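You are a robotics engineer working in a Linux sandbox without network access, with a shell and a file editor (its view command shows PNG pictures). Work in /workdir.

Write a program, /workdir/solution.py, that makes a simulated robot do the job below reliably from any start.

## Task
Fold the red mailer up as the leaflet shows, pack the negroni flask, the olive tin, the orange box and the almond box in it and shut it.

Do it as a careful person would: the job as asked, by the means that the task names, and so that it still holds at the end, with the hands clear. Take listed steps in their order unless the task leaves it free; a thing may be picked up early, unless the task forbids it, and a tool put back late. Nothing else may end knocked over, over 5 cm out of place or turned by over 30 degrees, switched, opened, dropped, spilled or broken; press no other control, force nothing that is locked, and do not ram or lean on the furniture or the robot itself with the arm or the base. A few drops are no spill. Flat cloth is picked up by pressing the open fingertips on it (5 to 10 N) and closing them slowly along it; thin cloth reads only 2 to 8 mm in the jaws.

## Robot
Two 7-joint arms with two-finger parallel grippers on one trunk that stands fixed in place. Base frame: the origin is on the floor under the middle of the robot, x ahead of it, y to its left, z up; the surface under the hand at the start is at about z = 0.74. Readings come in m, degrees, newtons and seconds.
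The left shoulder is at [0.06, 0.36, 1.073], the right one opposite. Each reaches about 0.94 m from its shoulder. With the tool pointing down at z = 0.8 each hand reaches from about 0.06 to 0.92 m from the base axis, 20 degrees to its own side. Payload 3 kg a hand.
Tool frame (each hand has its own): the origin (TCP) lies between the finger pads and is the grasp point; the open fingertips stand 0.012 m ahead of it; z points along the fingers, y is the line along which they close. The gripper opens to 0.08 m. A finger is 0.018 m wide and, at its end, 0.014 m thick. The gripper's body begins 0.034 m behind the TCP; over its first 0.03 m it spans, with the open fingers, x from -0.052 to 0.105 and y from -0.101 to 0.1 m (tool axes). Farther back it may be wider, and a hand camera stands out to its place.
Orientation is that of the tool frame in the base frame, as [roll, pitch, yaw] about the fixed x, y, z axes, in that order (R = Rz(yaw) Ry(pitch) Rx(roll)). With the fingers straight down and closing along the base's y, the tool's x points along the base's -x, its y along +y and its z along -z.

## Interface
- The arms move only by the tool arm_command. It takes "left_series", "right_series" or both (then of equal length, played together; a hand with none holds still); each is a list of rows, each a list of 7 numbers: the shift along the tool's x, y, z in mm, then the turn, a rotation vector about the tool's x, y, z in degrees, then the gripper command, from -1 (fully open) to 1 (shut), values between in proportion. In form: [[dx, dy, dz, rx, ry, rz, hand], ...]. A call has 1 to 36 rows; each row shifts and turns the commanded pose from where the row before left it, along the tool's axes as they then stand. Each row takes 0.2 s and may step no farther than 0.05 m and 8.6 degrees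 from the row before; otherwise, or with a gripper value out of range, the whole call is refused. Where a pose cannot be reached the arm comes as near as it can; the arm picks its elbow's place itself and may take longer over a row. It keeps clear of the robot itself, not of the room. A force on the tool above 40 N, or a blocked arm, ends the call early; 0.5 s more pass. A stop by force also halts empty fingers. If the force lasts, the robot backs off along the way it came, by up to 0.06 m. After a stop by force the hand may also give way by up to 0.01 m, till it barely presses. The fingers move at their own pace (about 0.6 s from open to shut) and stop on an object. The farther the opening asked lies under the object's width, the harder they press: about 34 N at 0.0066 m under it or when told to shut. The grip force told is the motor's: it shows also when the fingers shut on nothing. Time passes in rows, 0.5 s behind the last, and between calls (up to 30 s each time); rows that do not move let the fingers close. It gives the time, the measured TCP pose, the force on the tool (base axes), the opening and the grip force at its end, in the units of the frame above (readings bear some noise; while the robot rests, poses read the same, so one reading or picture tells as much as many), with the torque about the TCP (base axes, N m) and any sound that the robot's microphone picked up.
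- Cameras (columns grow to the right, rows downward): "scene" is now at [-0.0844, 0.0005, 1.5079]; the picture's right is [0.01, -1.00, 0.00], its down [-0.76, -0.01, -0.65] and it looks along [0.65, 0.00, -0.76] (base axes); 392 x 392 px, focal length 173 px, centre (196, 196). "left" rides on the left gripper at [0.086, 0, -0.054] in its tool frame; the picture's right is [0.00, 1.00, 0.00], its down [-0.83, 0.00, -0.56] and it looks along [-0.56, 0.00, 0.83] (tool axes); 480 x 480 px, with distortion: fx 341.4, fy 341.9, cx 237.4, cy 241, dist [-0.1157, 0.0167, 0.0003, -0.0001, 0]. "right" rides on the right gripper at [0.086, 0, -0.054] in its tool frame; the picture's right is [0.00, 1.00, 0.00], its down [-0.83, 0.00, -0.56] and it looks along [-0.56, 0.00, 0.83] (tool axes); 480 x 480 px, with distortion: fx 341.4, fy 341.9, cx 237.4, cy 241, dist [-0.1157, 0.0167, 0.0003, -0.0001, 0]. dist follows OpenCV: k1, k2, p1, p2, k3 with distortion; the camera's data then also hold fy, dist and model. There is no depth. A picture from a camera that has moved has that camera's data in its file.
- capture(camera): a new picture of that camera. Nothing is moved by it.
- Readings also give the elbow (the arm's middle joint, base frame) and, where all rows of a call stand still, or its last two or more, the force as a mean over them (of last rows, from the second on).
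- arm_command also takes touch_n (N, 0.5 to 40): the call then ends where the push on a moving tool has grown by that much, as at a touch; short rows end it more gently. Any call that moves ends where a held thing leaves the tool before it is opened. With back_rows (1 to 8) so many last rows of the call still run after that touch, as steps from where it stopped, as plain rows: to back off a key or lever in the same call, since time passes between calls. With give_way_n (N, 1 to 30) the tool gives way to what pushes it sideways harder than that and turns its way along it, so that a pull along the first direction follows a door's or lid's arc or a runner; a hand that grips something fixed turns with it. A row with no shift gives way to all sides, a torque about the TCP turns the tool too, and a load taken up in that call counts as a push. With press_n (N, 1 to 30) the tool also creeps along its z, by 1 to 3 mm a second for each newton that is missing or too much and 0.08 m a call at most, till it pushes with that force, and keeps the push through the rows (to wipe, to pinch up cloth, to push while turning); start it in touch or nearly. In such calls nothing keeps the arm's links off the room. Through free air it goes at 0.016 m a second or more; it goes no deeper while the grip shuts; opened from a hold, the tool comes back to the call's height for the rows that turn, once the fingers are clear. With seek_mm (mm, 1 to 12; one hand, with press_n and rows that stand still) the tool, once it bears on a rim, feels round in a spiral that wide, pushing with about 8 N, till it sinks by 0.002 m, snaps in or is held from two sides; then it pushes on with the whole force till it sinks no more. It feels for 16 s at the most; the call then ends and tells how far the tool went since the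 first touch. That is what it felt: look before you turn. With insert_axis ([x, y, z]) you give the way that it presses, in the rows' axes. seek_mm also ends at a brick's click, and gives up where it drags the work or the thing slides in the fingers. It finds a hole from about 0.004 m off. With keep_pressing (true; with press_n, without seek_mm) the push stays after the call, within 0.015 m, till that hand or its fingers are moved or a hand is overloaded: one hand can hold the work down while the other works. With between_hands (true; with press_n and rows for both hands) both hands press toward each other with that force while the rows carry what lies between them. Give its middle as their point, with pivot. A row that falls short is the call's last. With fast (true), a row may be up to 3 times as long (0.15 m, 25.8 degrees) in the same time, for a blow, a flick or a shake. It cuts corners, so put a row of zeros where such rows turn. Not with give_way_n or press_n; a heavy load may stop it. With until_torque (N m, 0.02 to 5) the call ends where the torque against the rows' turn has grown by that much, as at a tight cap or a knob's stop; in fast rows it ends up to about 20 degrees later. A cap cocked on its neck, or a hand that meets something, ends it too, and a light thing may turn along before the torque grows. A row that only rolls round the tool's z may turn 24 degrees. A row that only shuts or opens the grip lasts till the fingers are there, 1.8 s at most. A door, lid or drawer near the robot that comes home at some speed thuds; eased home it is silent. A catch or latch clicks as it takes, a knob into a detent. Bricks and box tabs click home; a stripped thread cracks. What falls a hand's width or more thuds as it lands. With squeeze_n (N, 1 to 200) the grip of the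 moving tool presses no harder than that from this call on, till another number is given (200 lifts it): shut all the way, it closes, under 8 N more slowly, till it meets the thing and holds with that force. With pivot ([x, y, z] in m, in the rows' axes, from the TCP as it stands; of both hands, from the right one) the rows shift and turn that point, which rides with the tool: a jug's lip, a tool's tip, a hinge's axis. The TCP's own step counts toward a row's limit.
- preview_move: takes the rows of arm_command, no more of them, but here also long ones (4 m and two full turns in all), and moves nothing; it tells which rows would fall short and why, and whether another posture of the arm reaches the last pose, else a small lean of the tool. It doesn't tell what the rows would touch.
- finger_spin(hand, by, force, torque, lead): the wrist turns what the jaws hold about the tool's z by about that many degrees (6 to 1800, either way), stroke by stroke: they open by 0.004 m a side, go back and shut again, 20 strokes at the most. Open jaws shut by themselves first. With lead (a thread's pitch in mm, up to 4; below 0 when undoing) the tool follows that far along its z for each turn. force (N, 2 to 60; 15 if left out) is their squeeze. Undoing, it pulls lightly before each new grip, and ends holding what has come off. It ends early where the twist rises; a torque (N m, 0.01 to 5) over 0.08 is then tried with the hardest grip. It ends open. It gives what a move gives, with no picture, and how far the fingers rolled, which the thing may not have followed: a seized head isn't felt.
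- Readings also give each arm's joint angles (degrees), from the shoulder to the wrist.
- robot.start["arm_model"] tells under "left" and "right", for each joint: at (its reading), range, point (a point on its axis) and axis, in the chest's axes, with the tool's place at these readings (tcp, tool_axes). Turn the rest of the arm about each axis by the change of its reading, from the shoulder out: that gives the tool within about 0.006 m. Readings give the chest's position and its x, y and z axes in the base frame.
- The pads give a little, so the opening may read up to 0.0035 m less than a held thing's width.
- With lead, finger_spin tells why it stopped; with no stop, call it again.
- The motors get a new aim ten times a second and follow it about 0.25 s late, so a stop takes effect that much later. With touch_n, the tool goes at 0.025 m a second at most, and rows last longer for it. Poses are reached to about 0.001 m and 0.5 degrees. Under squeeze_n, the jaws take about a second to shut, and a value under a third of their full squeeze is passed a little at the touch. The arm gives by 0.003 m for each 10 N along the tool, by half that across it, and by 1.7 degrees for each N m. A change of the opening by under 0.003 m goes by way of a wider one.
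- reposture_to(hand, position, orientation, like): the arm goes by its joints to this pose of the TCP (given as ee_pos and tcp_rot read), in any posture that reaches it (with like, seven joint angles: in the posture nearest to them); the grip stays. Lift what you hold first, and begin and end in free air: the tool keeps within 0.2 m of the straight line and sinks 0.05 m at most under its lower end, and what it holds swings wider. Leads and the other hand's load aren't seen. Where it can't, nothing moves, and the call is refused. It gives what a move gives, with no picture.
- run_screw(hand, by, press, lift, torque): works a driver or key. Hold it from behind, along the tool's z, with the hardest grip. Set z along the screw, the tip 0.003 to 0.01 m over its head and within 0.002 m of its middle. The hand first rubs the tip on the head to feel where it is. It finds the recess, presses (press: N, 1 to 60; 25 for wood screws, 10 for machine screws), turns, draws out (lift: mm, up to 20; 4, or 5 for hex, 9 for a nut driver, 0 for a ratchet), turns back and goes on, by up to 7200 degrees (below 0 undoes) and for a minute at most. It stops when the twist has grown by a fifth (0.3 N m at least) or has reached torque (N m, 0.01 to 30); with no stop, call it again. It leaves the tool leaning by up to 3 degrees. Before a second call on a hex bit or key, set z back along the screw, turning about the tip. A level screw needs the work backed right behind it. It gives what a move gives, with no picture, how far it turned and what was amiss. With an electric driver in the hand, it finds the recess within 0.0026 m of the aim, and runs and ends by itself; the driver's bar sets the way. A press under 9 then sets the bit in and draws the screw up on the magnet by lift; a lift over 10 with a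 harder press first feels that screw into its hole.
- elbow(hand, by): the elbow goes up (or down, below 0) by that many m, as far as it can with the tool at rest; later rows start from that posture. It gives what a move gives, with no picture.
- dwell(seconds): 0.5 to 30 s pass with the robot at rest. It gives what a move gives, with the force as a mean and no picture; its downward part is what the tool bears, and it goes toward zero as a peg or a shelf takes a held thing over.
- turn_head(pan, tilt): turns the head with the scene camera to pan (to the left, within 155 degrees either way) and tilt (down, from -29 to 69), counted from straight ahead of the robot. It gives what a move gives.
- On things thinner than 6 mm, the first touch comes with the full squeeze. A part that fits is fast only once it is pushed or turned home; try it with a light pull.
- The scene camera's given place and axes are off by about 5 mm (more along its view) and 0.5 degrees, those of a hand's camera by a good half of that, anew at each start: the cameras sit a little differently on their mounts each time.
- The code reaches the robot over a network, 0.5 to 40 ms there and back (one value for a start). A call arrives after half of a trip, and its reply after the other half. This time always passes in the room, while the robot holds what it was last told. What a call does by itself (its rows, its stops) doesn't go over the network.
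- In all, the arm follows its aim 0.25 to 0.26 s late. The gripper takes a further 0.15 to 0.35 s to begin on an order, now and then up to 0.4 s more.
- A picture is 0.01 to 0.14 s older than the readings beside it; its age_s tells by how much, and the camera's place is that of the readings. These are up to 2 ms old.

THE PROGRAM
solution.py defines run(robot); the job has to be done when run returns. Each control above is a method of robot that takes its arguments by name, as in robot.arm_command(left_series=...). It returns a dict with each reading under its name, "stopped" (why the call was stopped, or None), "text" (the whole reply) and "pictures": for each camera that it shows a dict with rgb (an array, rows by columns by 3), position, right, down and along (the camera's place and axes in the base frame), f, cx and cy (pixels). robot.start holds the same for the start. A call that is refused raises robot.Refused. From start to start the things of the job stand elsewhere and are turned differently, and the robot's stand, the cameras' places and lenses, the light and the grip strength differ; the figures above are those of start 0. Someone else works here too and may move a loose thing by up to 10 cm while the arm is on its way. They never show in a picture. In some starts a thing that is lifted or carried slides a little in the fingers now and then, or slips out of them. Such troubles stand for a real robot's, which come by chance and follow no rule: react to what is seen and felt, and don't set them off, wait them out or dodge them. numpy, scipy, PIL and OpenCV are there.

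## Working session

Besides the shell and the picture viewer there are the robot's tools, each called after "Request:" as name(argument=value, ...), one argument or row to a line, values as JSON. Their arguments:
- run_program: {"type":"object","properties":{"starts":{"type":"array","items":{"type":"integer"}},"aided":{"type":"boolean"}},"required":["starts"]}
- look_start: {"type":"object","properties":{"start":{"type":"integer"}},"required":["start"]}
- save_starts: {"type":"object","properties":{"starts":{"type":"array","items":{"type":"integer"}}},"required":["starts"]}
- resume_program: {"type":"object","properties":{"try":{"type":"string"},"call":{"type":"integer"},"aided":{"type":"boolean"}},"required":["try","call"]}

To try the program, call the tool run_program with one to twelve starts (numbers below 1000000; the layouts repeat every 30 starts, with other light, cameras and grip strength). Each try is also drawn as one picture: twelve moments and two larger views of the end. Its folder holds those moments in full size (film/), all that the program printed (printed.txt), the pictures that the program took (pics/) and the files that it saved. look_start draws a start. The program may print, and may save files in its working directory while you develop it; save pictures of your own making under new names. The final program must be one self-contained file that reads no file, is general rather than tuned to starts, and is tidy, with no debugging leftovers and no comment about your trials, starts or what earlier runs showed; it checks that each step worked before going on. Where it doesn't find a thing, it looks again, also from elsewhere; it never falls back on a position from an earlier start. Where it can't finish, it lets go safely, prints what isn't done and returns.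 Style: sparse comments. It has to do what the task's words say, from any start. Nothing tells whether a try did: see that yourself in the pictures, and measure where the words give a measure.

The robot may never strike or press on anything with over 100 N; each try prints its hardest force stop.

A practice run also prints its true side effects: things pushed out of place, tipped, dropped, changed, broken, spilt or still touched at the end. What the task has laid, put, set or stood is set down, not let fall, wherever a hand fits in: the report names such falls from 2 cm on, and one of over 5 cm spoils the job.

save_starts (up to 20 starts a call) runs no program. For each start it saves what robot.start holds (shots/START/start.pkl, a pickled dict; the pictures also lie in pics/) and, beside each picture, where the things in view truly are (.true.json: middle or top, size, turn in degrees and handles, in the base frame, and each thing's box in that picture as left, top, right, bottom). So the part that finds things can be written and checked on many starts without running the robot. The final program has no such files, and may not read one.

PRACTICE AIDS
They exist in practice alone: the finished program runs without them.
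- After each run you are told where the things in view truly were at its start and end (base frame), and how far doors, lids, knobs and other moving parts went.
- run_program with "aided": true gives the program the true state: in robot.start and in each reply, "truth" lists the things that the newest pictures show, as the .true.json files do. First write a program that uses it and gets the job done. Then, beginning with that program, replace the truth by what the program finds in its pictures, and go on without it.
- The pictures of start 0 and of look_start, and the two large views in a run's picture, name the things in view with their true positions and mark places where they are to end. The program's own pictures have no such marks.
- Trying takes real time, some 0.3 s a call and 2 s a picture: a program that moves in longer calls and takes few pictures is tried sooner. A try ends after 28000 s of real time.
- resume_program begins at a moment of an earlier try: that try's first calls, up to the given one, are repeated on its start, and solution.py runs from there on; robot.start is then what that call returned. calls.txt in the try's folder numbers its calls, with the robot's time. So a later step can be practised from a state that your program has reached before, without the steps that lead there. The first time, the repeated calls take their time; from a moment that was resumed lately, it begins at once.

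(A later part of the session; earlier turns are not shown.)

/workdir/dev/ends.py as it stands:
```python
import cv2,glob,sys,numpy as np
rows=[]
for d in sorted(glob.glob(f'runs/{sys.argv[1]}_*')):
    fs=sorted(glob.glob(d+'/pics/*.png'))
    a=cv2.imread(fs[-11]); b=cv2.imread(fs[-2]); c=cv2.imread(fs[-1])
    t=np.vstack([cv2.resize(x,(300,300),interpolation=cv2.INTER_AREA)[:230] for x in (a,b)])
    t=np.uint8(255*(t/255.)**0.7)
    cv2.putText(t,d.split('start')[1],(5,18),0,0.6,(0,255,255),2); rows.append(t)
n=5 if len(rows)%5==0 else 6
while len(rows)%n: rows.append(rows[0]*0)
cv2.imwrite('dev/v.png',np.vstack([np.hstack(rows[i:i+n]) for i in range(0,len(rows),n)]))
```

Request:
run_program(
  starts=[262,263,264,265,266,267,268,269,271,272],
)

```text
start 262: the program ran to its end; ended at 687 s after 407 calls; force stops 0; side effects: none; picture: runs/125_start262/film.png
truly, at the start (base frame, m): red mailer middle [0.557, -0.022, 0.741], turned -168.0 degrees; negroni flask middle [0.416, 0.326, 0.749], turned 128.0 degrees; red mailer inside top [0.558, -0.026, 0.743], turned -168.0 degrees; olive tin middle [0.64, 0.281, 0.749], turned -6.0 degrees; orange box middle [0.397, -0.212, 0.749], turned 54.0 degrees; almond box middle [0.386, -0.331, 0.75], turned 0.0 degrees; red mailer tuck flap middle [0.612, -0.275, 0.741], turned to -0.0 degrees (shut 90.0, open 0.0); red mailer lid middle [0.594, -0.194, 0.741], turned to -0.0 degrees (shut 90.0, open 0.0); red mailer right lid wing middle [0.488, -0.218, 0.741], turned to 0.0 degrees (shut 90.0, open 0.0); red mailer left lid wing middle [0.7, -0.172, 0.741], turned to 0.0 degrees (shut 90.0, open 0.0); red mailer back wall middle [0.576, -0.109, 0.741], turned to -0.0 degrees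 (shut 90.0, open 0.0); red mailer right back ear middle [0.457, -0.133, 0.741], turned to 0.0 degrees (shut 90.0, open 0.0); red mailer left back ear middle [0.694, -0.082, 0.741], turned to 0.0 degrees (shut 90.0, open 0.0); red mailer right outer wall middle [0.432, -0.049, 0.741], turned to -0.0 degrees (shut 90.0, open 0.0); red mailer left outer wall middle [0.682, 0.005, 0.741], turned to -0.0 degrees (shut 90.0, open 0.0); red mailer front wall middle [0.538, 0.064, 0.741], turned to 0.0 degrees (shut 90.0, open 0.0)
truly, at the end (base frame, m): red mailer left wall top middle [0.576, 0.085, 0.801], turned to 81.2 degrees (shut 90.0, open 0.0); red mailer left lid wing middle [0.575, 0.076, 0.776], turned to 93.1 degrees (shut 90.0, open 0.0); red mailer left outer wall middle [0.576, 0.089, 0.771], turned to 89.6 degrees (shut 90.0, open 0.0); red mailer left inner wall middle [0.575, 0.082, 0.773], turned to 98.0 degrees (shut 90.0, open 0.0); red mailer right wall top middle [0.572, -0.105, 0.801], turned to 81.4 degrees (shut 90.0, open 0.0); red mailer right outer wall middle [0.572, -0.108, 0.771], turned to 89.6 degrees (shut 90.0, open 0.0); red mailer lid middle [0.574, -0.01, 0.798], turned to 91.0 degrees (shut 90.0, open 0.0); red mailer front wall middle [0.514, -0.009, 0.771], turned to 89.1 degrees (shut 90.0, open 0.0); red mailer tuck flap middle [0.517, -0.009, 0.77], turned to 88.6 degrees (shut 90.0, open 0.0); red mailer right inner wall middle [0.572, -0.101, 0.773], turned to 97.8 degrees (shut 90.0, open 0.0); red mailer back wall middle [0.632, -0.011, 0.771], turned to 91.3 degrees (shut 90.0, open 0.0); leaflet middle [0.903, -0.028, 0.873], turned -90.0 degrees
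truly, parts that move: red mailer tuck flap turns from 90 (shut) to 0 (open) degrees: -0 at the start, -0 to 114.4 on the way, 88.6 at the end; red mailer lid turns from 90 (shut) to 0 (open) degrees: -0 at the start, -4 to 91.1 on the way, 91 at the end; red mailer right lid wing turns from 90 (shut) to 0 (open) degrees: 0 at the start, 0 to 172 on the way, 93.3 at the end; red mailer left lid wing turns from 90 (shut) to 0 (open) degrees: 0 at the start, -1.4 to 172 on the way, 93.1 at the end; red mailer back wall turns from 90 (shut) to 0 (open) degrees: -0 at the start, -0.2 to 150.4 on the way, 91.3 at the end; red mailer right back ear turns from 90 (shut) to 0 (open) degrees: 0 at the start, -32.9 to 140.5 on the way, 89.5 at the end; red mailer left back ear turns from 90 (shut) to 0 (open) degrees: 0 at the start, -32.9 to 150.4 on the way, 89.5 at the end; red mailer right outer wall turns from 90 (shut) to 0 (open) degrees: -0 at the start, -0.6 to 90.4 on the way, 89.6 at the end
The mailer is folded, packed and shut.

start 263: the program ran to its end; ended at 703 s after 416 calls; force stops 0; side effects: none; picture: runs/125_start263/film.png
truly, at the start (base frame, m): red mailer middle [0.539, -0.025, 0.741], turned -79.0 degrees; negroni flask middle [0.499, 0.277, 0.749], turned -122.0 degrees; red mailer inside top [0.543, -0.024, 0.743], turned -79.0 degrees; olive tin middle [0.609, 0.222, 0.749], turned -24.0 degrees; orange box middle [0.834, -0.36, 0.749], turned -87.0 degrees; almond box middle [0.754, -0.286, 0.75], turned 92.0 degrees; red mailer right inner wall middle [0.577, -0.214, 0.741], turned to 0.0 degrees (shut 90.0, open 0.0); red mailer right wall top middle [0.571, -0.183, 0.741], turned to 0.0 degrees (shut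 90.0, open 0.0); red mailer right outer wall middle [0.565, -0.15, 0.741], turned to -0.0 degrees (shut 90.0, open 0.0); red mailer right front ear middle [0.478, -0.161, 0.741], turned to -0.0 degrees (shut 90.0, open 0.0); red mailer right back ear middle [0.649, -0.126, 0.741], turned to 0.0 degrees (shut 90.0, open 0.0); red mailer left lid wing middle [0.691, 0.117, 0.741], turned to 0.0 degrees (shut 90.0, open 0.0); red mailer left back ear middle [0.601, 0.111, 0.741], turned to 0.0 degrees (shut 90.0, open 0.0); red mailer right lid wing middle [0.734, -0.097, 0.741], turned to 0.0 degrees (shut 90.0, open 0.0); red mailer left inner wall middle [0.501, 0.164, 0.741], turned to 0.0 degrees (shut 90.0, open 0.0); red mailer left wall top middle [0.507, 0.133, 0.741], turned to 0.0 degrees (shut 90.0, open 0.0)
truly, at the end (base frame, m): red mailer middle [0.591, -0.011, 0.741], turned -92.0 degrees; red mailer left wall top middle [0.594, 0.084, 0.801], turned to 81.8 degrees (shut 90.0, open 0.0); red mailer left front ear middle [0.56, 0.085, 0.771], turned to 89.5 degrees (shut 90.0, open 0.0); red mailer left lid wing middle [0.593, 0.075, 0.776], turned to 92.9 degrees (shut 90.0, open 0.0); red mailer left outer wall middle [0.594, 0.088, 0.771], turned to 89.6 degrees (shut 90.0, open 0.0); red mailer left inner wall middle [0.594, 0.081, 0.772], turned to 97.4 degrees (shut 90.0, open 0.0); red mailer right wall top middle [0.589, -0.106, 0.801], turned to 81.7 degrees (shut 90.0, open 0.0); red mailer right outer wall middle [0.589, -0.109, 0.771], turned to 89.6 degrees (shut 90.0, open 0.0); red mailer lid middle [0.591, -0.011, 0.798], turned to 91.0 degrees (shut 90.0, open 0.0); red mailer right inner wall middle [0.589, -0.102, 0.772], turned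 to 97.6 degrees (shut 90.0, open 0.0); red mailer front wall middle [0.531, -0.009, 0.771], turned to 87.6 degrees (shut 90.0, open 0.0); red mailer tuck flap middle [0.535, -0.009, 0.77], turned to 88.5 degrees (shut 90.0, open 0.0); red mailer back wall middle [0.649, -0.012, 0.771], turned to 91.3 degrees (shut 90.0, open 0.0); leaflet middle [0.942, -0.054, 0.873], turned -86.0 degrees
truly, parts that move: red mailer right inner wall turns from 90 (shut) to 0 (open) degrees: 0 at the start, 0 to 109.3 on the way, 97.6 at the end; red mailer right wall top turns from 90 (shut) to 0 (open) degrees: 0 at the start, 0 to 98.2 on the way, 81.7 at the end; red mailer right outer wall turns from 90 (shut) to 0 (open) degrees: -0 at the start, -0.6 to 90.4 on the way, 89.6 at the end; red mailer right front ear turns from 90 (shut) to 0 (open) degrees: -0 at the start, -60.3 to 148.4 on the way, 89.5 at the end; red mailer right back ear turns from 90 (shut) to 0 (open) degrees: 0 at the start, -32.1 to 143 on the way, 89.5 at the end; red mailer left lid wing turns from 90 (shut) to 0 (open) degrees: 0 at the start, -4.9 to 172 on the way, 92.9 at the end; red mailer left back ear turns from 90 (shut) to 0 (open) degrees: 0 at the start, -32.1 to 148.8 on the way, 89.5 at the end; red mailer right lid wing turns from 90 (shut) to 0 (open) degrees: 0 at the start, 0 to 172 on the way, 93.1 at the end
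The mailer is folded, packed and shut.

start 264: the program ran to its end; ended at 725 s after 428 calls; force stops 0; side effects: none; picture: runs/125_start264/film.png
truly, at the start (base frame, m): red mailer middle [0.545, -0.141, 0.741], turned -107.0 degrees; negroni flask middle [0.567, 0.25, 0.749], turned 8.0 degrees; red mailer inside top [0.549, -0.142, 0.743], turned -107.0 degrees; olive tin middle [0.719, 0.113, 0.749], turned -53.0 degrees; orange box middle [0.532, -0.511, 0.749], turned -49.0 degrees; almond box middle [0.647, -0.423, 0.75], turned 121.0 degrees; red mailer left front ear middle [0.496, 0.0, 0.741], turned to -0.0 degrees (shut 90.0, open 0.0); red mailer left inner wall middle [0.6, 0.044, 0.741], turned to 0.0 degrees (shut 90.0, open 0.0); red mailer left wall top middle [0.591, 0.013, 0.741], turned to 0.0 degrees (shut 90.0, open 0.0); red mailer left outer wall middle [0.582, -0.019, 0.741], turned to -0.0 degrees (shut 90.0, open 0.0); red mailer right inner wall middle [0.49, -0.326, 0.741], turned to 0.0 degrees (shut 90.0, open 0.0); red mailer front wall middle [0.461, -0.116, 0.741], turned to 0.0 degrees (shut 90.0, open 0.0); red mailer right wall top middle [0.499, -0.295, 0.741], turned to 0.0 degrees (shut 90.0, open 0.0); red mailer left back ear middle [0.663, -0.05, 0.741], turned to 0.0 degrees (shut 90.0, open 0.0); red mailer right outer wall middle [0.509, -0.264, 0.741], turned to -0.0 degrees (shut 90.0, open 0.0); red mailer right back ear middle [0.594, -0.282, 0.741], turned to 0.0 degrees (shut 90.0, open 0.0)
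truly, at the end (base frame, m): red mailer middle [0.591, -0.006, 0.741], turned -91.0 degrees; red mailer left wall top middle [0.593, 0.089, 0.801], turned to 81.9 degrees (shut 90.0, open 0.0); red mailer left lid wing middle [0.593, 0.08, 0.776], turned to 92.6 degrees (shut 90.0, open 0.0); red mailer left outer wall middle [0.593, 0.092, 0.771], turned to 89.6 degrees (shut 90.0, open 0.0); red mailer left inner wall middle [0.593, 0.085, 0.772], turned to 97.3 degrees (shut 90.0, open 0.0); red mailer right wall top middle [0.59, -0.101, 0.801], turned to 80.7 degrees (shut 90.0, open 0.0); red mailer right outer wall middle [0.59, -0.105, 0.771], turned to 89.6 degrees (shut 90.0, open 0.0); red mailer lid middle [0.592, -0.006, 0.798], turned to 91.0 degrees (shut 90.0, open 0.0); red mailer right inner wall middle [0.59, -0.098, 0.773], turned to 98.5 degrees (shut 90.0, open 0.0); red mailer front wall middle [0.532, -0.005, 0.771], turned to 88.6 degrees (shut 90.0, open 0.0); red mailer tuck flap middle [0.535, -0.005, 0.77], turned to 88.6 degrees (shut 90.0, open 0.0); red mailer back wall middle [0.65, -0.007, 0.771], turned to 91.3 degrees (shut 90.0, open 0.0)
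truly, parts that move: red mailer left front ear turns from 90 (shut) to 0 (open) degrees: -0 at the start, -60.7 to 148.5 on the way, 89.5 at the end; red mailer left inner wall turns from 90 (shut) to 0 (open) degrees: 0 at the start, 0 to 104.4 on the way, 97.3 at the end; red mailer left wall top turns from 90 (shut) to 0 (open) degrees: 0 at the start, 0 to 95.6 on the way, 81.9 at the end; red mailer left outer wall turns from 90 (shut) to 0 (open) degrees: -0 at the start, -2.1 to 90.4 on the way, 89.6 at the end; red mailer right inner wall turns from 90 (shut) to 0 (open) degrees: 0 at the start, 0 to 110.1 on the way, 98.5 at the end; red mailer front wall turns from 90 (shut) to 0 (open) degrees: 0 at the start, 0 to 155.7 on the way, 88.6 at the end; red mailer right wall top turns from 90 (shut) to 0 (open) degrees: 0 at the start, 0 to 97.9 on the way, 80.7 at the end; red mailer left back ear turns from 90 (shut) to 0 (open) degrees: 0 at the start, -32.2 to 146.1 on the way, 89.5 at the end
The mailer is folded, packed and shut.

start 265: the program ran to its end; ended at 664 s after 384 calls; force stops 0; side effects: none; picture: runs/125_start265/film.png
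truly, at the start (base frame, m): red mailer middle [0.582, -0.057, 0.741], turned -54.0 degrees; negroni flask middle [0.596, 0.5, 0.749], turned -44.0 degrees; red mailer inside top [0.586, -0.055, 0.743], turned -54.0 degrees; olive tin middle [0.789, 0.296, 0.749], turned 109.0 degrees; orange box middle [0.715, -0.324, 0.749], turned 3.0 degrees; almond box middle [0.572, -0.295, 0.75], turned -90.0 degrees; red mailer left lid wing middle [0.66, 0.135, 0.741], turned to 0.0 degrees (shut 90.0, open 0.0); red mailer right front ear middle [0.584, -0.206, 0.741], turned to -0.0 degrees (shut 90.0, open 0.0); red mailer right inner wall middle [0.697, -0.212, 0.741], turned to 0.0 degrees (shut 90.0, open 0.0); red mailer left back ear middle [0.581, 0.092, 0.741], turned to 0.0 degrees (shut 90.0, open 0.0); red mailer right wall top middle [0.678, -0.186, 0.741], turned to 0.0 degrees (shut 90.0, open 0.0); red mailer right outer wall middle [0.658, -0.16, 0.741], turned to -0.0 degrees (shut 90.0, open 0.0); red mailer left inner wall middle [0.468, 0.098, 0.741], turned to 0.0 degrees (shut 90.0, open 0.0); red mailer tuck flap middle [0.79, 0.097, 0.741], turned to -0.0 degrees (shut 90.0, open 0.0); red mailer left wall top middle [0.487, 0.072, 0.741], turned to 0.0 degrees (shut 90.0, open 0.0); red mailer lid middle [0.724, 0.047, 0.741], turned to -0.0 degrees (shut 90.0, open 0.0)
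truly, at the end (base frame, m): red mailer middle [0.595, -0.01, 0.741], turned -87.0 degrees; red mailer left wall top middle [0.591, 0.086, 0.801], turned to 82.3 degrees (shut 90.0, open 0.0); red mailer left lid wing middle [0.591, 0.076, 0.776], turned to 93.9 degrees (shut 90.0, open 0.0); red mailer left outer wall middle [0.59, 0.089, 0.771], turned to 89.6 degrees (shut 90.0, open 0.0); red mailer left inner wall middle [0.591, 0.082, 0.772], turned to 97.0 degrees (shut 90.0, open 0.0); red mailer right wall top middle [0.599, -0.105, 0.801], turned to 81.4 degrees (shut 90.0, open 0.0); red mailer right outer wall middle [0.599, -0.108, 0.771], turned to 89.6 degrees (shut 90.0, open 0.0); red mailer lid middle [0.595, -0.01, 0.798], turned to 91.0 degrees (shut 90.0, open 0.0); red mailer right inner wall middle [0.599, -0.101, 0.773], turned to 97.8 degrees (shut 90.0, open 0.0); red mailer front wall middle [0.535, -0.012, 0.771], turned to 89.0 degrees (shut 90.0, open 0.0); red mailer tuck flap middle [0.538, -0.012, 0.77], turned to 88.6 degrees (shut 90.0, open 0.0); red mailer back wall middle [0.653, -0.007, 0.771], turned to 91.3 degrees (shut 90.0, open 0.0)
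truly, parts that move: red mailer left lid wing turns from 90 (shut) to 0 (open) degrees: 0 at the start, -17.6 to 172 on the way, 93.9 at the end; red mailer right front ear turns from 90 (shut) to 0 (open) degrees: -0 at the start, -57.6 to 153.6 on the way, 89.5 at the end; red mailer right inner wall turns from 90 (shut) to 0 (open) degrees: 0 at the start, 0 to 107.3 on the way, 97.8 at the end; red mailer left back ear turns from 90 (shut) to 0 (open) degrees: 0 at the start, -30.4 to 149.3 on the way, 89.5 at the end; red mailer right wall top turns from 90 (shut) to 0 (open) degrees: 0 at the start, 0 to 97.9 on the way, 81.4 at the end; red mailer right outer wall turns from 90 (shut) to 0 (open) degrees: -0 at the start, -0.6 to 90.5 on the way, 89.6 at the end; red mailer left inner wall turns from 90 (shut) to 0 (open) degrees: 0 at the start, 0 to 109.7 on the way, 97 at the end; red mailer tuck flap turns from 90 (shut) to 0 (open) degrees: -0 at the start, -0 to 116.5 on the way, 88.6 at the end
The mailer is folded, packed and shut.

start 266: the program ran to its end; ended at 683 s after 392 calls; force stops 0; side effects: none; picture: runs/125_start266/film.png
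truly, at the start (base frame, m): red mailer middle [0.697, -0.198, 0.741], turned 81.0 degrees; negroni flask middle [0.844, 0.192, 0.749], turned -172.0 degrees; red mailer inside top [0.693, -0.197, 0.743], turned 81.0 degrees; olive tin middle [0.609, 0.154, 0.749], turned -106.0 degrees; orange box middle [0.611, -0.526, 0.749], turned 22.0 degrees; almond box middle [0.534, -0.394, 0.75], turned -119.0 degrees; red mailer left inner wall middle [0.666, -0.389, 0.741], turned to 0.0 degrees (shut 90.0, open 0.0); red mailer left back ear middle [0.592, -0.304, 0.741], turned to 0.0 degrees (shut 90.0, open 0.0); red mailer left wall top middle [0.671, -0.357, 0.741], turned to 0.0 degrees (shut 90.0, open 0.0); red mailer left lid wing middle [0.505, -0.277, 0.741], turned to 0.0 degrees (shut 90.0, open 0.0); red mailer left outer wall middle [0.677, -0.324, 0.741], turned to -0.0 degrees (shut 90.0, open 0.0); red mailer right lid wing middle [0.539, -0.063, 0.741], turned to 0.0 degrees (shut 90.0, open 0.0); red mailer left front ear middle [0.764, -0.331, 0.741], turned to -0.0 degrees (shut 90.0, open 0.0); red mailer back wall middle [0.609, -0.184, 0.741], turned to -0.0 degrees (shut 90.0, open 0.0); red mailer right back ear middle [0.63, -0.065, 0.741], turned to 0.0 degrees (shut 90.0, open 0.0); red mailer lid middle [0.523, -0.17, 0.741], turned to -0.0 degrees (shut 90.0, open 0.0)
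truly, at the end (base frame, m): red mailer middle [0.597, -0.009, 0.741], turned -92.0 degrees; red mailer left wall top middle [0.6, 0.086, 0.801], turned to 81.4 degrees (shut 90.0, open 0.0); red mailer left lid wing middle [0.6, 0.077, 0.776], turned to 93.1 degrees (shut 90.0, open 0.0); red mailer left outer wall middle [0.6, 0.089, 0.771], turned to 89.6 degrees (shut 90.0, open 0.0); red mailer left inner wall middle [0.6, 0.082, 0.773], turned to 97.8 degrees (shut 90.0, open 0.0); red mailer right wall top middle [0.594, -0.104, 0.801], turned to 80.9 degrees (shut 90.0, open 0.0); red mailer right outer wall middle [0.594, -0.108, 0.771], turned to 89.6 degrees (shut 90.0, open 0.0); red mailer lid middle [0.597, -0.009, 0.798], turned to 91.0 degrees (shut 90.0, open 0.0); red mailer front wall middle [0.538, -0.007, 0.771], turned to 89.1 degrees (shut 90.0, open 0.0); red mailer tuck flap middle [0.541, -0.008, 0.77], turned to 88.6 degrees (shut 90.0, open 0.0); red mailer right inner wall middle [0.594, -0.101, 0.773], turned to 98.3 degrees (shut 90.0, open 0.0); red mailer back wall middle [0.655, -0.011, 0.771], turned to 91.3 degrees (shut 90.0, open 0.0)
truly, parts that move: red mailer left inner wall turns from 90 (shut) to 0 (open) degrees: 0 at the start, 0 to 109.3 on the way, 97.8 at the end; red mailer left back ear turns from 90 (shut) to 0 (open) degrees: 0 at the start, -28.2 to 148.4 on the way, 89.5 at the end; red mailer left wall top turns from 90 (shut) to 0 (open) degrees: 0 at the start, 0 to 98.3 on the way, 81.4 at the end; red mailer left lid wing turns from 90 (shut) to 0 (open) degrees: 0 at the start, -0.9 to 172 on the way, 93.1 at the end; red mailer left outer wall turns from 90 (shut) to 0 (open) degrees: -0 at the start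, -1.9 to 90.4 on the way, 89.6 at the end; red mailer right lid wing turns from 90 (shut) to 0 (open) degrees: 0 at the start, 0 to 172 on the way, 93 at the end; red mailer left front ear turns from 90 (shut) to 0 (open) degrees: -0 at the start, -63 to 148.6 on the way, 89.5 at the end; red mailer back wall turns from 90 (shut) to 0 (open) degrees: -0 at the start, -0.2 to 149.2 on the way, 91.3 at the end
The mailer is folded, packed and shut.

start 267: the program ran to its end; ended at 696 s after 401 calls; force stops 0; side effects: none; picture: runs/125_start267/film.png
truly, at the start (base frame, m): red mailer middle [0.537, -0.193, 0.741], turned -79.0 degrees; negroni flask middle [0.492, 0.279, 0.749], turned -50.0 degrees; red mailer inside top [0.541, -0.192, 0.743], turned -79.0 degrees; olive tin middle [0.63, 0.131, 0.749], turned -117.0 degrees; orange box middle [0.735, -0.383, 0.749], turned -83.0 degrees; almond box middle [0.58, -0.496, 0.75], turned 64.0 degrees; red mailer right front ear middle [0.474, -0.329, 0.741], turned to -0.0 degrees (shut 90.0, open 0.0); red mailer front wall middle [0.45, -0.21, 0.741], turned to 0.0 degrees (shut 90.0, open 0.0); red mailer right outer wall middle [0.561, -0.319, 0.741], turned to -0.0 degrees (shut 90.0, open 0.0); red mailer right wall top middle [0.567, -0.351, 0.741], turned to 0.0 degrees (shut 90.0, open 0.0); red mailer right inner wall middle [0.574, -0.383, 0.741], turned to 0.0 degrees (shut 90.0, open 0.0); red mailer left lid wing middle [0.689, -0.053, 0.741], turned to 0.0 degrees (shut 90.0, open 0.0); red mailer right back ear middle [0.646, -0.295, 0.741], turned to 0.0 degrees (shut 90.0, open 0.0); red mailer left front ear middle [0.428, -0.091, 0.741], turned to -0.0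 degrees (shut 90.0, open 0.0); red mailer left back ear middle [0.599, -0.058, 0.741], turned to 0.0 degrees (shut 90.0, open 0.0); red mailer left inner wall middle [0.5, -0.004, 0.741], turned to 0.0 degrees (shut 90.0, open 0.0)
truly, at the end (base frame, m): red mailer left wall top middle [0.595, 0.089, 0.801], turned to 81.8 degrees (shut 90.0, open 0.0); red mailer left lid wing middle [0.595, 0.08, 0.776], turned to 92.6 degrees (shut 90.0, open 0.0); red mailer left outer wall middle [0.595, 0.092, 0.771], turned to 89.6 degrees (shut 90.0, open 0.0); red mailer left inner wall middle [0.595, 0.085, 0.772], turned to 97.4 degrees (shut 90.0, open 0.0); red mailer right wall top middle [0.596, -0.101, 0.801], turned to 80.6 degrees (shut 90.0, open 0.0); red mailer right outer wall middle [0.596, -0.105, 0.771], turned to 89.6 degrees (shut 90.0, open 0.0); red mailer lid middle [0.596, -0.006, 0.798], turned to 91.0 degrees (shut 90.0, open 0.0); red mailer right inner wall middle [0.596, -0.097, 0.773], turned to 98.6 degrees (shut 90.0, open 0.0); red mailer front wall middle [0.536, -0.007, 0.771], turned to 89.1 degrees (shut 90.0, open 0.0); red mailer tuck flap middle [0.539, -0.007, 0.77], turned to 88.6 degrees (shut 90.0, open 0.0); red mailer back wall middle [0.654, -0.005, 0.771], turned to 91.3 degrees (shut 90.0, open 0.0); leaflet middle [0.951, -0.147, 0.873], turned -91.0 degrees
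truly, parts that move: red mailer right front ear turns from 90 (shut) to 0 (open) degrees: -0 at the start, -55.5 to 151.4 on the way, 89.5 at the end; red mailer front wall turns from 90 (shut) to 0 (open) degrees: 0 at the start, 0 to 154.1 on the way, 89.1 at the end; red mailer right outer wall turns from 90 (shut) to 0 (open) degrees: -0 at the start, -0.5 to 90.4 on the way, 89.6 at the end; red mailer right wall top turns from 90 (shut) to 0 (open) degrees: 0 at the start, 0 to 95.8 on the way, 80.6 at the end; red mailer right inner wall turns from 90 (shut) to 0 (open) degrees: 0 at the start, 0 to 107.7 on the way, 98.6 at the end; red mailer left lid wing turns from 90 (shut) to 0 (open) degrees: 0 at the start, -1.2 to 172 on the way, 92.6 at the end; red mailer right back ear turns from 90 (shut) to 0 (open) degrees: 0 at the start, -30.7 to 142.5 on the way, 89.5 at the end; red mailer left front ear turns from 90 (shut) to 0 (open) degrees: -0 at the start, -55.5 to 148.7 on the way, 89.5 at the end
The mailer is folded, packed and shut.

start 268: the program ran to its end; ended at 686 s after 412 calls; force stops 1, the hardest at 40 N; side effects: none; picture: runs/125_start268/film.png
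truly, at the start (base frame, m): red mailer middle [0.553, 0.053, 0.741], turned -89.0 degrees; negroni flask middle [0.751, 0.405, 0.749], turned -67.0 degrees; red mailer inside top [0.557, 0.054, 0.743], turned -89.0 degrees; olive tin middle [0.704, 0.268, 0.749], turned -156.0 degrees; orange box middle [0.647, -0.288, 0.749], turned -16.0 degrees; almond box middle [0.754, -0.207, 0.75], turned 130.0 degrees; red mailer left inner wall middle [0.548, 0.247, 0.741], turned to 0.0 degrees (shut 90.0, open 0.0); red mailer left wall top middle [0.549, 0.214, 0.741], turned to 0.0 degrees (shut 90.0, open 0.0); red mailer left outer wall middle [0.55, 0.181, 0.741], turned to -0.0 degrees (shut 90.0, open 0.0); red mailer right inner wall middle [0.558, -0.14, 0.741], turned to 0.0 degrees (shut 90.0, open 0.0); red mailer left front ear middle [0.463, 0.172, 0.741], turned to -0.0 degrees (shut 90.0, open 0.0); red mailer left back ear middle [0.637, 0.177, 0.741], turned to 0.0 degrees (shut 90.0, open 0.0); red mailer right wall top middle [0.557, -0.107, 0.741], turned to 0.0 degrees (shut 90.0, open 0.0); red mailer right outer wall middle [0.556, -0.075, 0.741], turned to -0.0 degrees (shut 90.0, open 0.0); red mailer right back ear middle [0.643, -0.065, 0.741], turned to 0.0 degrees (shut 90.0, open 0.0); red mailer left lid wing middle [0.727, 0.167, 0.741], turned to 0.0 degrees (shut 90.0, open 0.0)
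truly, at the end (base frame, m): red mailer left wall top middle [0.593, 0.084, 0.801], turned to 81.5 degrees (shut 90.0, open 0.0); red mailer left lid wing middle [0.592, 0.074, 0.776], turned to 93.1 degrees (shut 90.0, open 0.0); red mailer left outer wall middle [0.593, 0.087, 0.771], turned to 89.6 degrees (shut 90.0, open 0.0); red mailer left inner wall middle [0.593, 0.08, 0.772], turned to 97.8 degrees (shut 90.0, open 0.0); red mailer right wall top middle [0.588, -0.107, 0.801], turned to 81.0 degrees (shut 90.0, open 0.0); red mailer right outer wall middle [0.588, -0.11, 0.771], turned to 89.6 degrees (shut 90.0, open 0.0); red mailer lid middle [0.591, -0.011, 0.798], turned to 91.0 degrees (shut 90.0, open 0.0); red mailer right inner wall middle [0.588, -0.103, 0.773], turned to 98.3 degrees (shut 90.0, open 0.0); red mailer front wall middle [0.531, -0.01, 0.771], turned to 89.1 degrees (shut 90.0, open 0.0); red mailer tuck flap middle [0.534, -0.01, 0.77], turned to 88.6 degrees (shut 90.0, open 0.0); red mailer back wall middle [0.649, -0.013, 0.771], turned to 91.3 degrees (shut 90.0, open 0.0)
truly, parts that move: red mailer left inner wall turns from 90 (shut) to 0 (open) degrees: 0 at the start, 0 to 109.6 on the way, 97.8 at the end; red mailer left wall top turns from 90 (shut) to 0 (open) degrees: 0 at the start, -0.1 to 97 on the way, 81.5 at the end; red mailer left outer wall turns from 90 (shut) to 0 (open) degrees: -0 at the start, -2.4 to 90.4 on the way, 89.6 at the end; red mailer right inner wall turns from 90 (shut) to 0 (open) degrees: 0 at the start, 0 to 109.8 on the way, 98.3 at the end; red mailer left front ear turns from 90 (shut) to 0 (open) degrees: -0 at the start, -61.9 to 148.7 on the way, 89.5 at the end; red mailer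 left back ear turns from 90 (shut) to 0 (open) degrees: 0 at the start, -30.9 to 149.6 on the way, 89.5 at the end; red mailer right wall top turns from 90 (shut) to 0 (open) degrees: 0 at the start, 0 to 95.5 on the way, 81 at the end; red mailer right outer wall turns from 90 (shut) to 0 (open) degrees: -0 at the start, -0.4 to 90.6 on the way, 89.6 at the end
Sliding was cut short: stopped in row 16 (left hand): the force on the tool passed its limit at 40 N (the readings are from after the stop); the commanded pose is now the measured one
The mailer is folded, packed and shut.

start 269: the program ran to its end; ended at 667 s after 396 calls; force stops 0; side effects: none; picture: runs/125_start269/film.png
truly, at the start (base frame, m): red mailer middle [0.465, 0.074, 0.741], turned -83.0 degrees; negroni flask middle [0.449, 0.361, 0.749], turned -1.0 degrees; red mailer inside top [0.469, 0.074, 0.743], turned -83.0 degrees; olive tin middle [0.66, 0.369, 0.749], turned 124.0 degrees; orange box middle [0.75, -0.156, 0.749], turned 153.0 degrees; almond box middle [0.497, -0.37, 0.75], turned 150.0 degrees; red mailer right inner wall middle [0.49, -0.118, 0.741], turned to 0.0 degrees (shut 90.0, open 0.0); red mailer right wall top middle [0.486, -0.086, 0.741], turned to 0.0 degrees (shut 90.0, open 0.0); red mailer right outer wall middle [0.481, -0.053, 0.741], turned to -0.0 degrees (shut 90.0, open 0.0); red mailer right back ear middle [0.567, -0.035, 0.741], turned to 0.0 degrees (shut 90.0, open 0.0); red mailer right front ear middle [0.394, -0.058, 0.741], turned to -0.0 degrees (shut 90.0, open 0.0); red mailer right lid wing middle [0.654, -0.012, 0.741], turned to 0.0 degrees (shut 90.0, open 0.0); red mailer left inner wall middle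 [0.44, 0.265, 0.741], turned to 0.0 degrees (shut 90.0, open 0.0); red mailer left wall top middle [0.444, 0.233, 0.741], turned to 0.0 degrees (shut 90.0, open 0.0); red mailer left outer wall middle [0.448, 0.2, 0.741], turned to -0.0 degrees (shut 90.0, open 0.0); red mailer back wall middle [0.553, 0.085, 0.741], turned to -0.0 degrees (shut 90.0, open 0.0)
truly, at the end (base frame, m): red mailer left wall top middle [0.579, 0.087, 0.801], turned to 81.6 degrees (shut 90.0, open 0.0); red mailer left lid wing middle [0.579, 0.078, 0.776], turned to 92.6 degrees (shut 90.0, open 0.0); red mailer left outer wall middle [0.579, 0.09, 0.771], turned to 89.6 degrees (shut 90.0, open 0.0); red mailer left inner wall middle [0.579, 0.083, 0.772], turned to 97.7 degrees (shut 90.0, open 0.0); red mailer right wall top middle [0.575, -0.103, 0.801], turned to 81.2 degrees (shut 90.0, open 0.0); red mailer right outer wall middle [0.574, -0.107, 0.771], turned to 89.6 degrees (shut 90.0, open 0.0); red mailer lid middle [0.577, -0.008, 0.798], turned to 91.0 degrees (shut 90.0, open 0.0); red mailer right inner wall middle [0.575, -0.1, 0.773], turned to 98.0 degrees (shut 90.0, open 0.0); red mailer front wall middle [0.517, -0.007, 0.771], turned to 88.7 degrees (shut 90.0, open 0.0); red mailer tuck flap middle [0.52, -0.007, 0.77], turned to 88.6 degrees (shut 90.0, open 0.0); red mailer right lid wing middle [0.575, -0.094, 0.776], turned to 92.9 degrees (shut 90.0, open 0.0); red mailer back wall middle [0.635, -0.01, 0.771], turned to 91.3 degrees (shut 90.0, open 0.0); leaflet middle [0.912, 0.133, 0.873], turned -90.0 degrees
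truly, parts that move: red mailer right inner wall turns from 90 (shut) to 0 (open) degrees: 0 at the start, 0 to 101.5 on the way, 98 at the end; red mailer right wall top turns from 90 (shut) to 0 (open) degrees: 0 at the start, 0 to 97.7 on the way, 81.2 at the end; red mailer right outer wall turns from 90 (shut) to 0 (open) degrees: -0 at the start, -0.6 to 90.5 on the way, 89.6 at the end; red mailer right back ear turns from 90 (shut) to 0 (open) degrees: 0 at the start, -30.8 to 143.7 on the way, 89.5 at the end; red mailer right front ear turns from 90 (shut) to 0 (open) degrees: -0 at the start, -60.5 to 147.9 on the way, 89.5 at the end; red mailer right lid wing turns from 90 (shut) to 0 (open) degrees: 0 at the start, 0 to 172 on the way, 92.9 at the end; red mailer left inner wall turns from 90 (shut) to 0 (open) degrees: 0 at the start, 0 to 104.4 on the way, 97.7 at the end; red mailer left wall top turns from 90 (shut) to 0 (open) degrees: 0 at the start, 0 to 98.5 on the way, 81.6 at the end
The mailer is folded, packed and shut.

start 271: the program ran to its end; ended at 726 s after 444 calls; force stops 0; side effects: none; picture: runs/125_start271/film.png
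truly, at the start (base frame, m): red mailer middle [0.524, 0.119, 0.741], turned -124.0 degrees; negroni flask middle [0.482, 0.385, 0.749], turned 120.0 degrees; red mailer inside top [0.527, 0.117, 0.743], turned -124.0 degrees; olive tin middle [0.627, 0.371, 0.749], turned 56.0 degrees; orange box middle [0.627, -0.357, 0.749], turned -168.0 degrees; almond box middle [0.501, -0.233, 0.75], turned 27.0 degrees; red mailer left front ear middle [0.519, 0.268, 0.741], turned to -0.0 degrees (shut 90.0, open 0.0); red mailer left wall top middle [0.613, 0.253, 0.741], turned to 0.0 degrees (shut 90.0, open 0.0); red mailer left outer wall middle [0.595, 0.225, 0.741], turned to -0.0 degrees (shut 90.0, open 0.0); red mailer left inner wall middle [0.631, 0.279, 0.741], turned to 0.0 degrees (shut 90.0, open 0.0); red mailer front wall middle [0.45, 0.168, 0.741], turned to 0.0 degrees (shut 90.0, open 0.0); red mailer right lid wing middle [0.61, -0.07, 0.741], turned to 0.0 degrees (shut 90.0, open 0.0); red mailer right back ear middle [0.529, -0.03, 0.741], turned to 0.0 degrees (shut 90.0, open 0.0); red mailer right inner wall middle [0.416, -0.041, 0.741], turned to 0.0 degrees (shut 90.0, open 0.0); red mailer right wall top middle [0.434, -0.015, 0.741], turned to 0.0 degrees (shut 90.0, open 0.0); red mailer right outer wall middle [0.452, 0.013, 0.741], turned to -0.0 degrees (shut 90.0, open 0.0)
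truly, at the end (base frame, m): red mailer middle [0.582, -0.006, 0.741], turned -92.0 degrees; red mailer left wall top middle [0.584, 0.089, 0.801], turned to 81.2 degrees (shut 90.0, open 0.0); red mailer left lid wing middle [0.584, 0.08, 0.776], turned to 92.4 degrees (shut 90.0, open 0.0); red mailer left outer wall middle [0.584, 0.092, 0.771], turned to 89.6 degrees (shut 90.0, open 0.0); red mailer left inner wall middle [0.584, 0.085, 0.773], turned to 98.0 degrees (shut 90.0, open 0.0); red mailer right wall top middle [0.579, -0.101, 0.801], turned to 81.4 degrees (shut 90.0, open 0.0); red mailer right outer wall middle [0.579, -0.105, 0.771], turned to 89.6 degrees (shut 90.0, open 0.0); red mailer lid middle [0.582, -0.006, 0.798], turned to 91.3 degrees (shut 90.0, open 0.0); red mailer front wall middle [0.522, -0.004, 0.771], turned to 89.1 degrees (shut 90.0, open 0.0); red mailer tuck flap middle [0.526, -0.004, 0.77], turned to 88.3 degrees (shut 90.0, open 0.0); red mailer back wall middle [0.64, -0.008, 0.771], turned to 91.0 degrees (shut 90.0, open 0.0); leaflet middle [0.894, -0.004, 0.873], turned -95.0 degrees
truly, parts that move: red mailer left front ear turns from 90 (shut) to 0 (open) degrees: -0 at the start, -62.7 to 149.6 on the way, 89.5 at the end; red mailer left wall top turns from 90 (shut) to 0 (open) degrees: 0 at the start, -0.1 to 98 on the way, 81.2 at the end; red mailer left outer wall turns from 90 (shut) to 0 (open) degrees: -0 at the start, -1.5 to 90.4 on the way, 89.6 at the end; red mailer left inner wall turns from 90 (shut) to 0 (open) degrees: 0 at the start, 0 to 109.7 on the way, 98 at the end; red mailer front wall turns from 90 (shut) to 0 (open) degrees: 0 at the start, 0 to 156.3 on the way, 89.1 at the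 end; red mailer right lid wing turns from 90 (shut) to 0 (open) degrees: 0 at the start, 0 to 172 on the way, 92.7 at the end; red mailer right back ear turns from 90 (shut) to 0 (open) degrees: 0 at the start, -29.5 to 137.5 on the way, 89.5 at the end; red mailer right inner wall turns from 90 (shut) to 0 (open) degrees: 0 at the start, 0 to 106.6 on the way, 97.9 at the end
The mailer is folded, packed and shut.

start 272: the program ran to its end; ended at 648 s after 382 calls; force stops 0; side effects: none; picture: runs/125_start272/film.png
truly, at the start (base frame, m): red mailer middle [0.454, -0.107, 0.741], turned -91.0 degrees; negroni flask middle [0.492, 0.258, 0.749], turned -28.0 degrees; red mailer inside top [0.458, -0.107, 0.743], turned -91.0 degrees; olive tin middle [0.633, 0.197, 0.749], turned 147.0 degrees; orange box middle [0.477, -0.438, 0.749], turned -59.0 degrees; almond box middle [0.674, -0.434, 0.75], turned 10.0 degrees; red mailer right wall top middle [0.451, -0.268, 0.741], turned to 0.0 degrees (shut 90.0, open 0.0); red mailer right inner wall middle [0.45, -0.3, 0.741], turned to 0.0 degrees (shut 90.0, open 0.0); red mailer left inner wall middle [0.459, 0.086, 0.741], turned to 0.0 degrees (shut 90.0, open 0.0); red mailer right outer wall middle [0.452, -0.235, 0.741], turned to -0.0 degrees (shut 90.0, open 0.0); red mailer right front ear middle [0.365, -0.226, 0.741], turned to -0.0 degrees (shut 90.0, open 0.0); red mailer left wall top middle [0.458, 0.054, 0.741], turned to 0.0 degrees (shut 90.0, open 0.0); red mailer left back ear middle [0.544, 0.012, 0.741], turned to 0.0 degrees (shut 90.0, open 0.0); red mailer right back ear middle [0.539, -0.23, 0.741], turned to 0.0 degrees (shut 90.0, open 0.0);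 red mailer left outer wall middle [0.457, 0.021, 0.741], turned to -0.0 degrees (shut 90.0, open 0.0); red mailer left lid wing middle [0.633, -0.002, 0.741], turned to 0.0 degrees (shut 90.0, open 0.0)
truly, at the end (base frame, m): red mailer left wall top middle [0.582, 0.086, 0.801], turned to 81.2 degrees (shut 90.0, open 0.0); red mailer left lid wing middle [0.582, 0.076, 0.776], turned to 93.0 degrees (shut 90.0, open 0.0); red mailer left outer wall middle [0.582, 0.089, 0.771], turned to 89.6 degrees (shut 90.0, open 0.0); red mailer left inner wall middle [0.582, 0.082, 0.773], turned to 98.0 degrees (shut 90.0, open 0.0); red mailer right wall top middle [0.579, -0.105, 0.801], turned to 82.0 degrees (shut 90.0, open 0.0); red mailer right outer wall middle [0.579, -0.108, 0.771], turned to 89.6 degrees (shut 90.0, open 0.0); red mailer lid middle [0.581, -0.01, 0.798], turned to 91.0 degrees (shut 90.0, open 0.0); red mailer front wall middle [0.521, -0.009, 0.771], turned to 88.7 degrees (shut 90.0, open 0.0); red mailer right inner wall middle [0.579, -0.101, 0.772], turned to 97.2 degrees (shut 90.0, open 0.0); red mailer tuck flap middle [0.524, -0.009, 0.77], turned to 88.6 degrees (shut 90.0, open 0.0); red mailer back wall middle [0.639, -0.01, 0.771], turned to 91.3 degrees (shut 90.0, open 0.0); leaflet middle [0.906, -0.024, 0.873], turned -88.0 degrees
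truly, parts that move: red mailer right wall top turns from 90 (shut) to 0 (open) degrees: 0 at the start, 0 to 98.4 on the way, 82 at the end; red mailer right inner wall turns from 90 (shut) to 0 (open) degrees: 0 at the start, 0 to 102.6 on the way, 97.2 at the end; red mailer left inner wall turns from 90 (shut) to 0 (open) degrees: 0 at the start, 0 to 105.4 on the way, 98 at the end; red mailer right outer wall turns from 90 (shut) to 0 (open) degrees: -0 at the start, -0.2 to 90.4 on the way, 89.6 at the end; red mailer right front ear turns from 90 (shut) to 0 (open) degrees: -0 at the start, -61 to 149.5 on the way, 89.5 at the end; red mailer left wall top turns from 90 (shut) to 0 (open) degrees: 0 at the start, -0.4 to 98.1 on the way, 81.2 at the end; red mailer left back ear turns from 90 (shut) to 0 (open) degrees: 0 at the start, -32.9 to 146.6 on the way, 89.5 at the end; red mailer right back ear turns from 90 (shut) to 0 (open) degrees: 0 at the start, -32.9 to 141.8 on the way, 89.5 at the end
The mailer is folded, packed and shut.
```

```bash
cd /workdir && cmp solution.py dev/final_125.py && echo same && python3 dev/ends.py 125 && wc solution.py
```

```text
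same
 1528  8383 69728 solution.py
```

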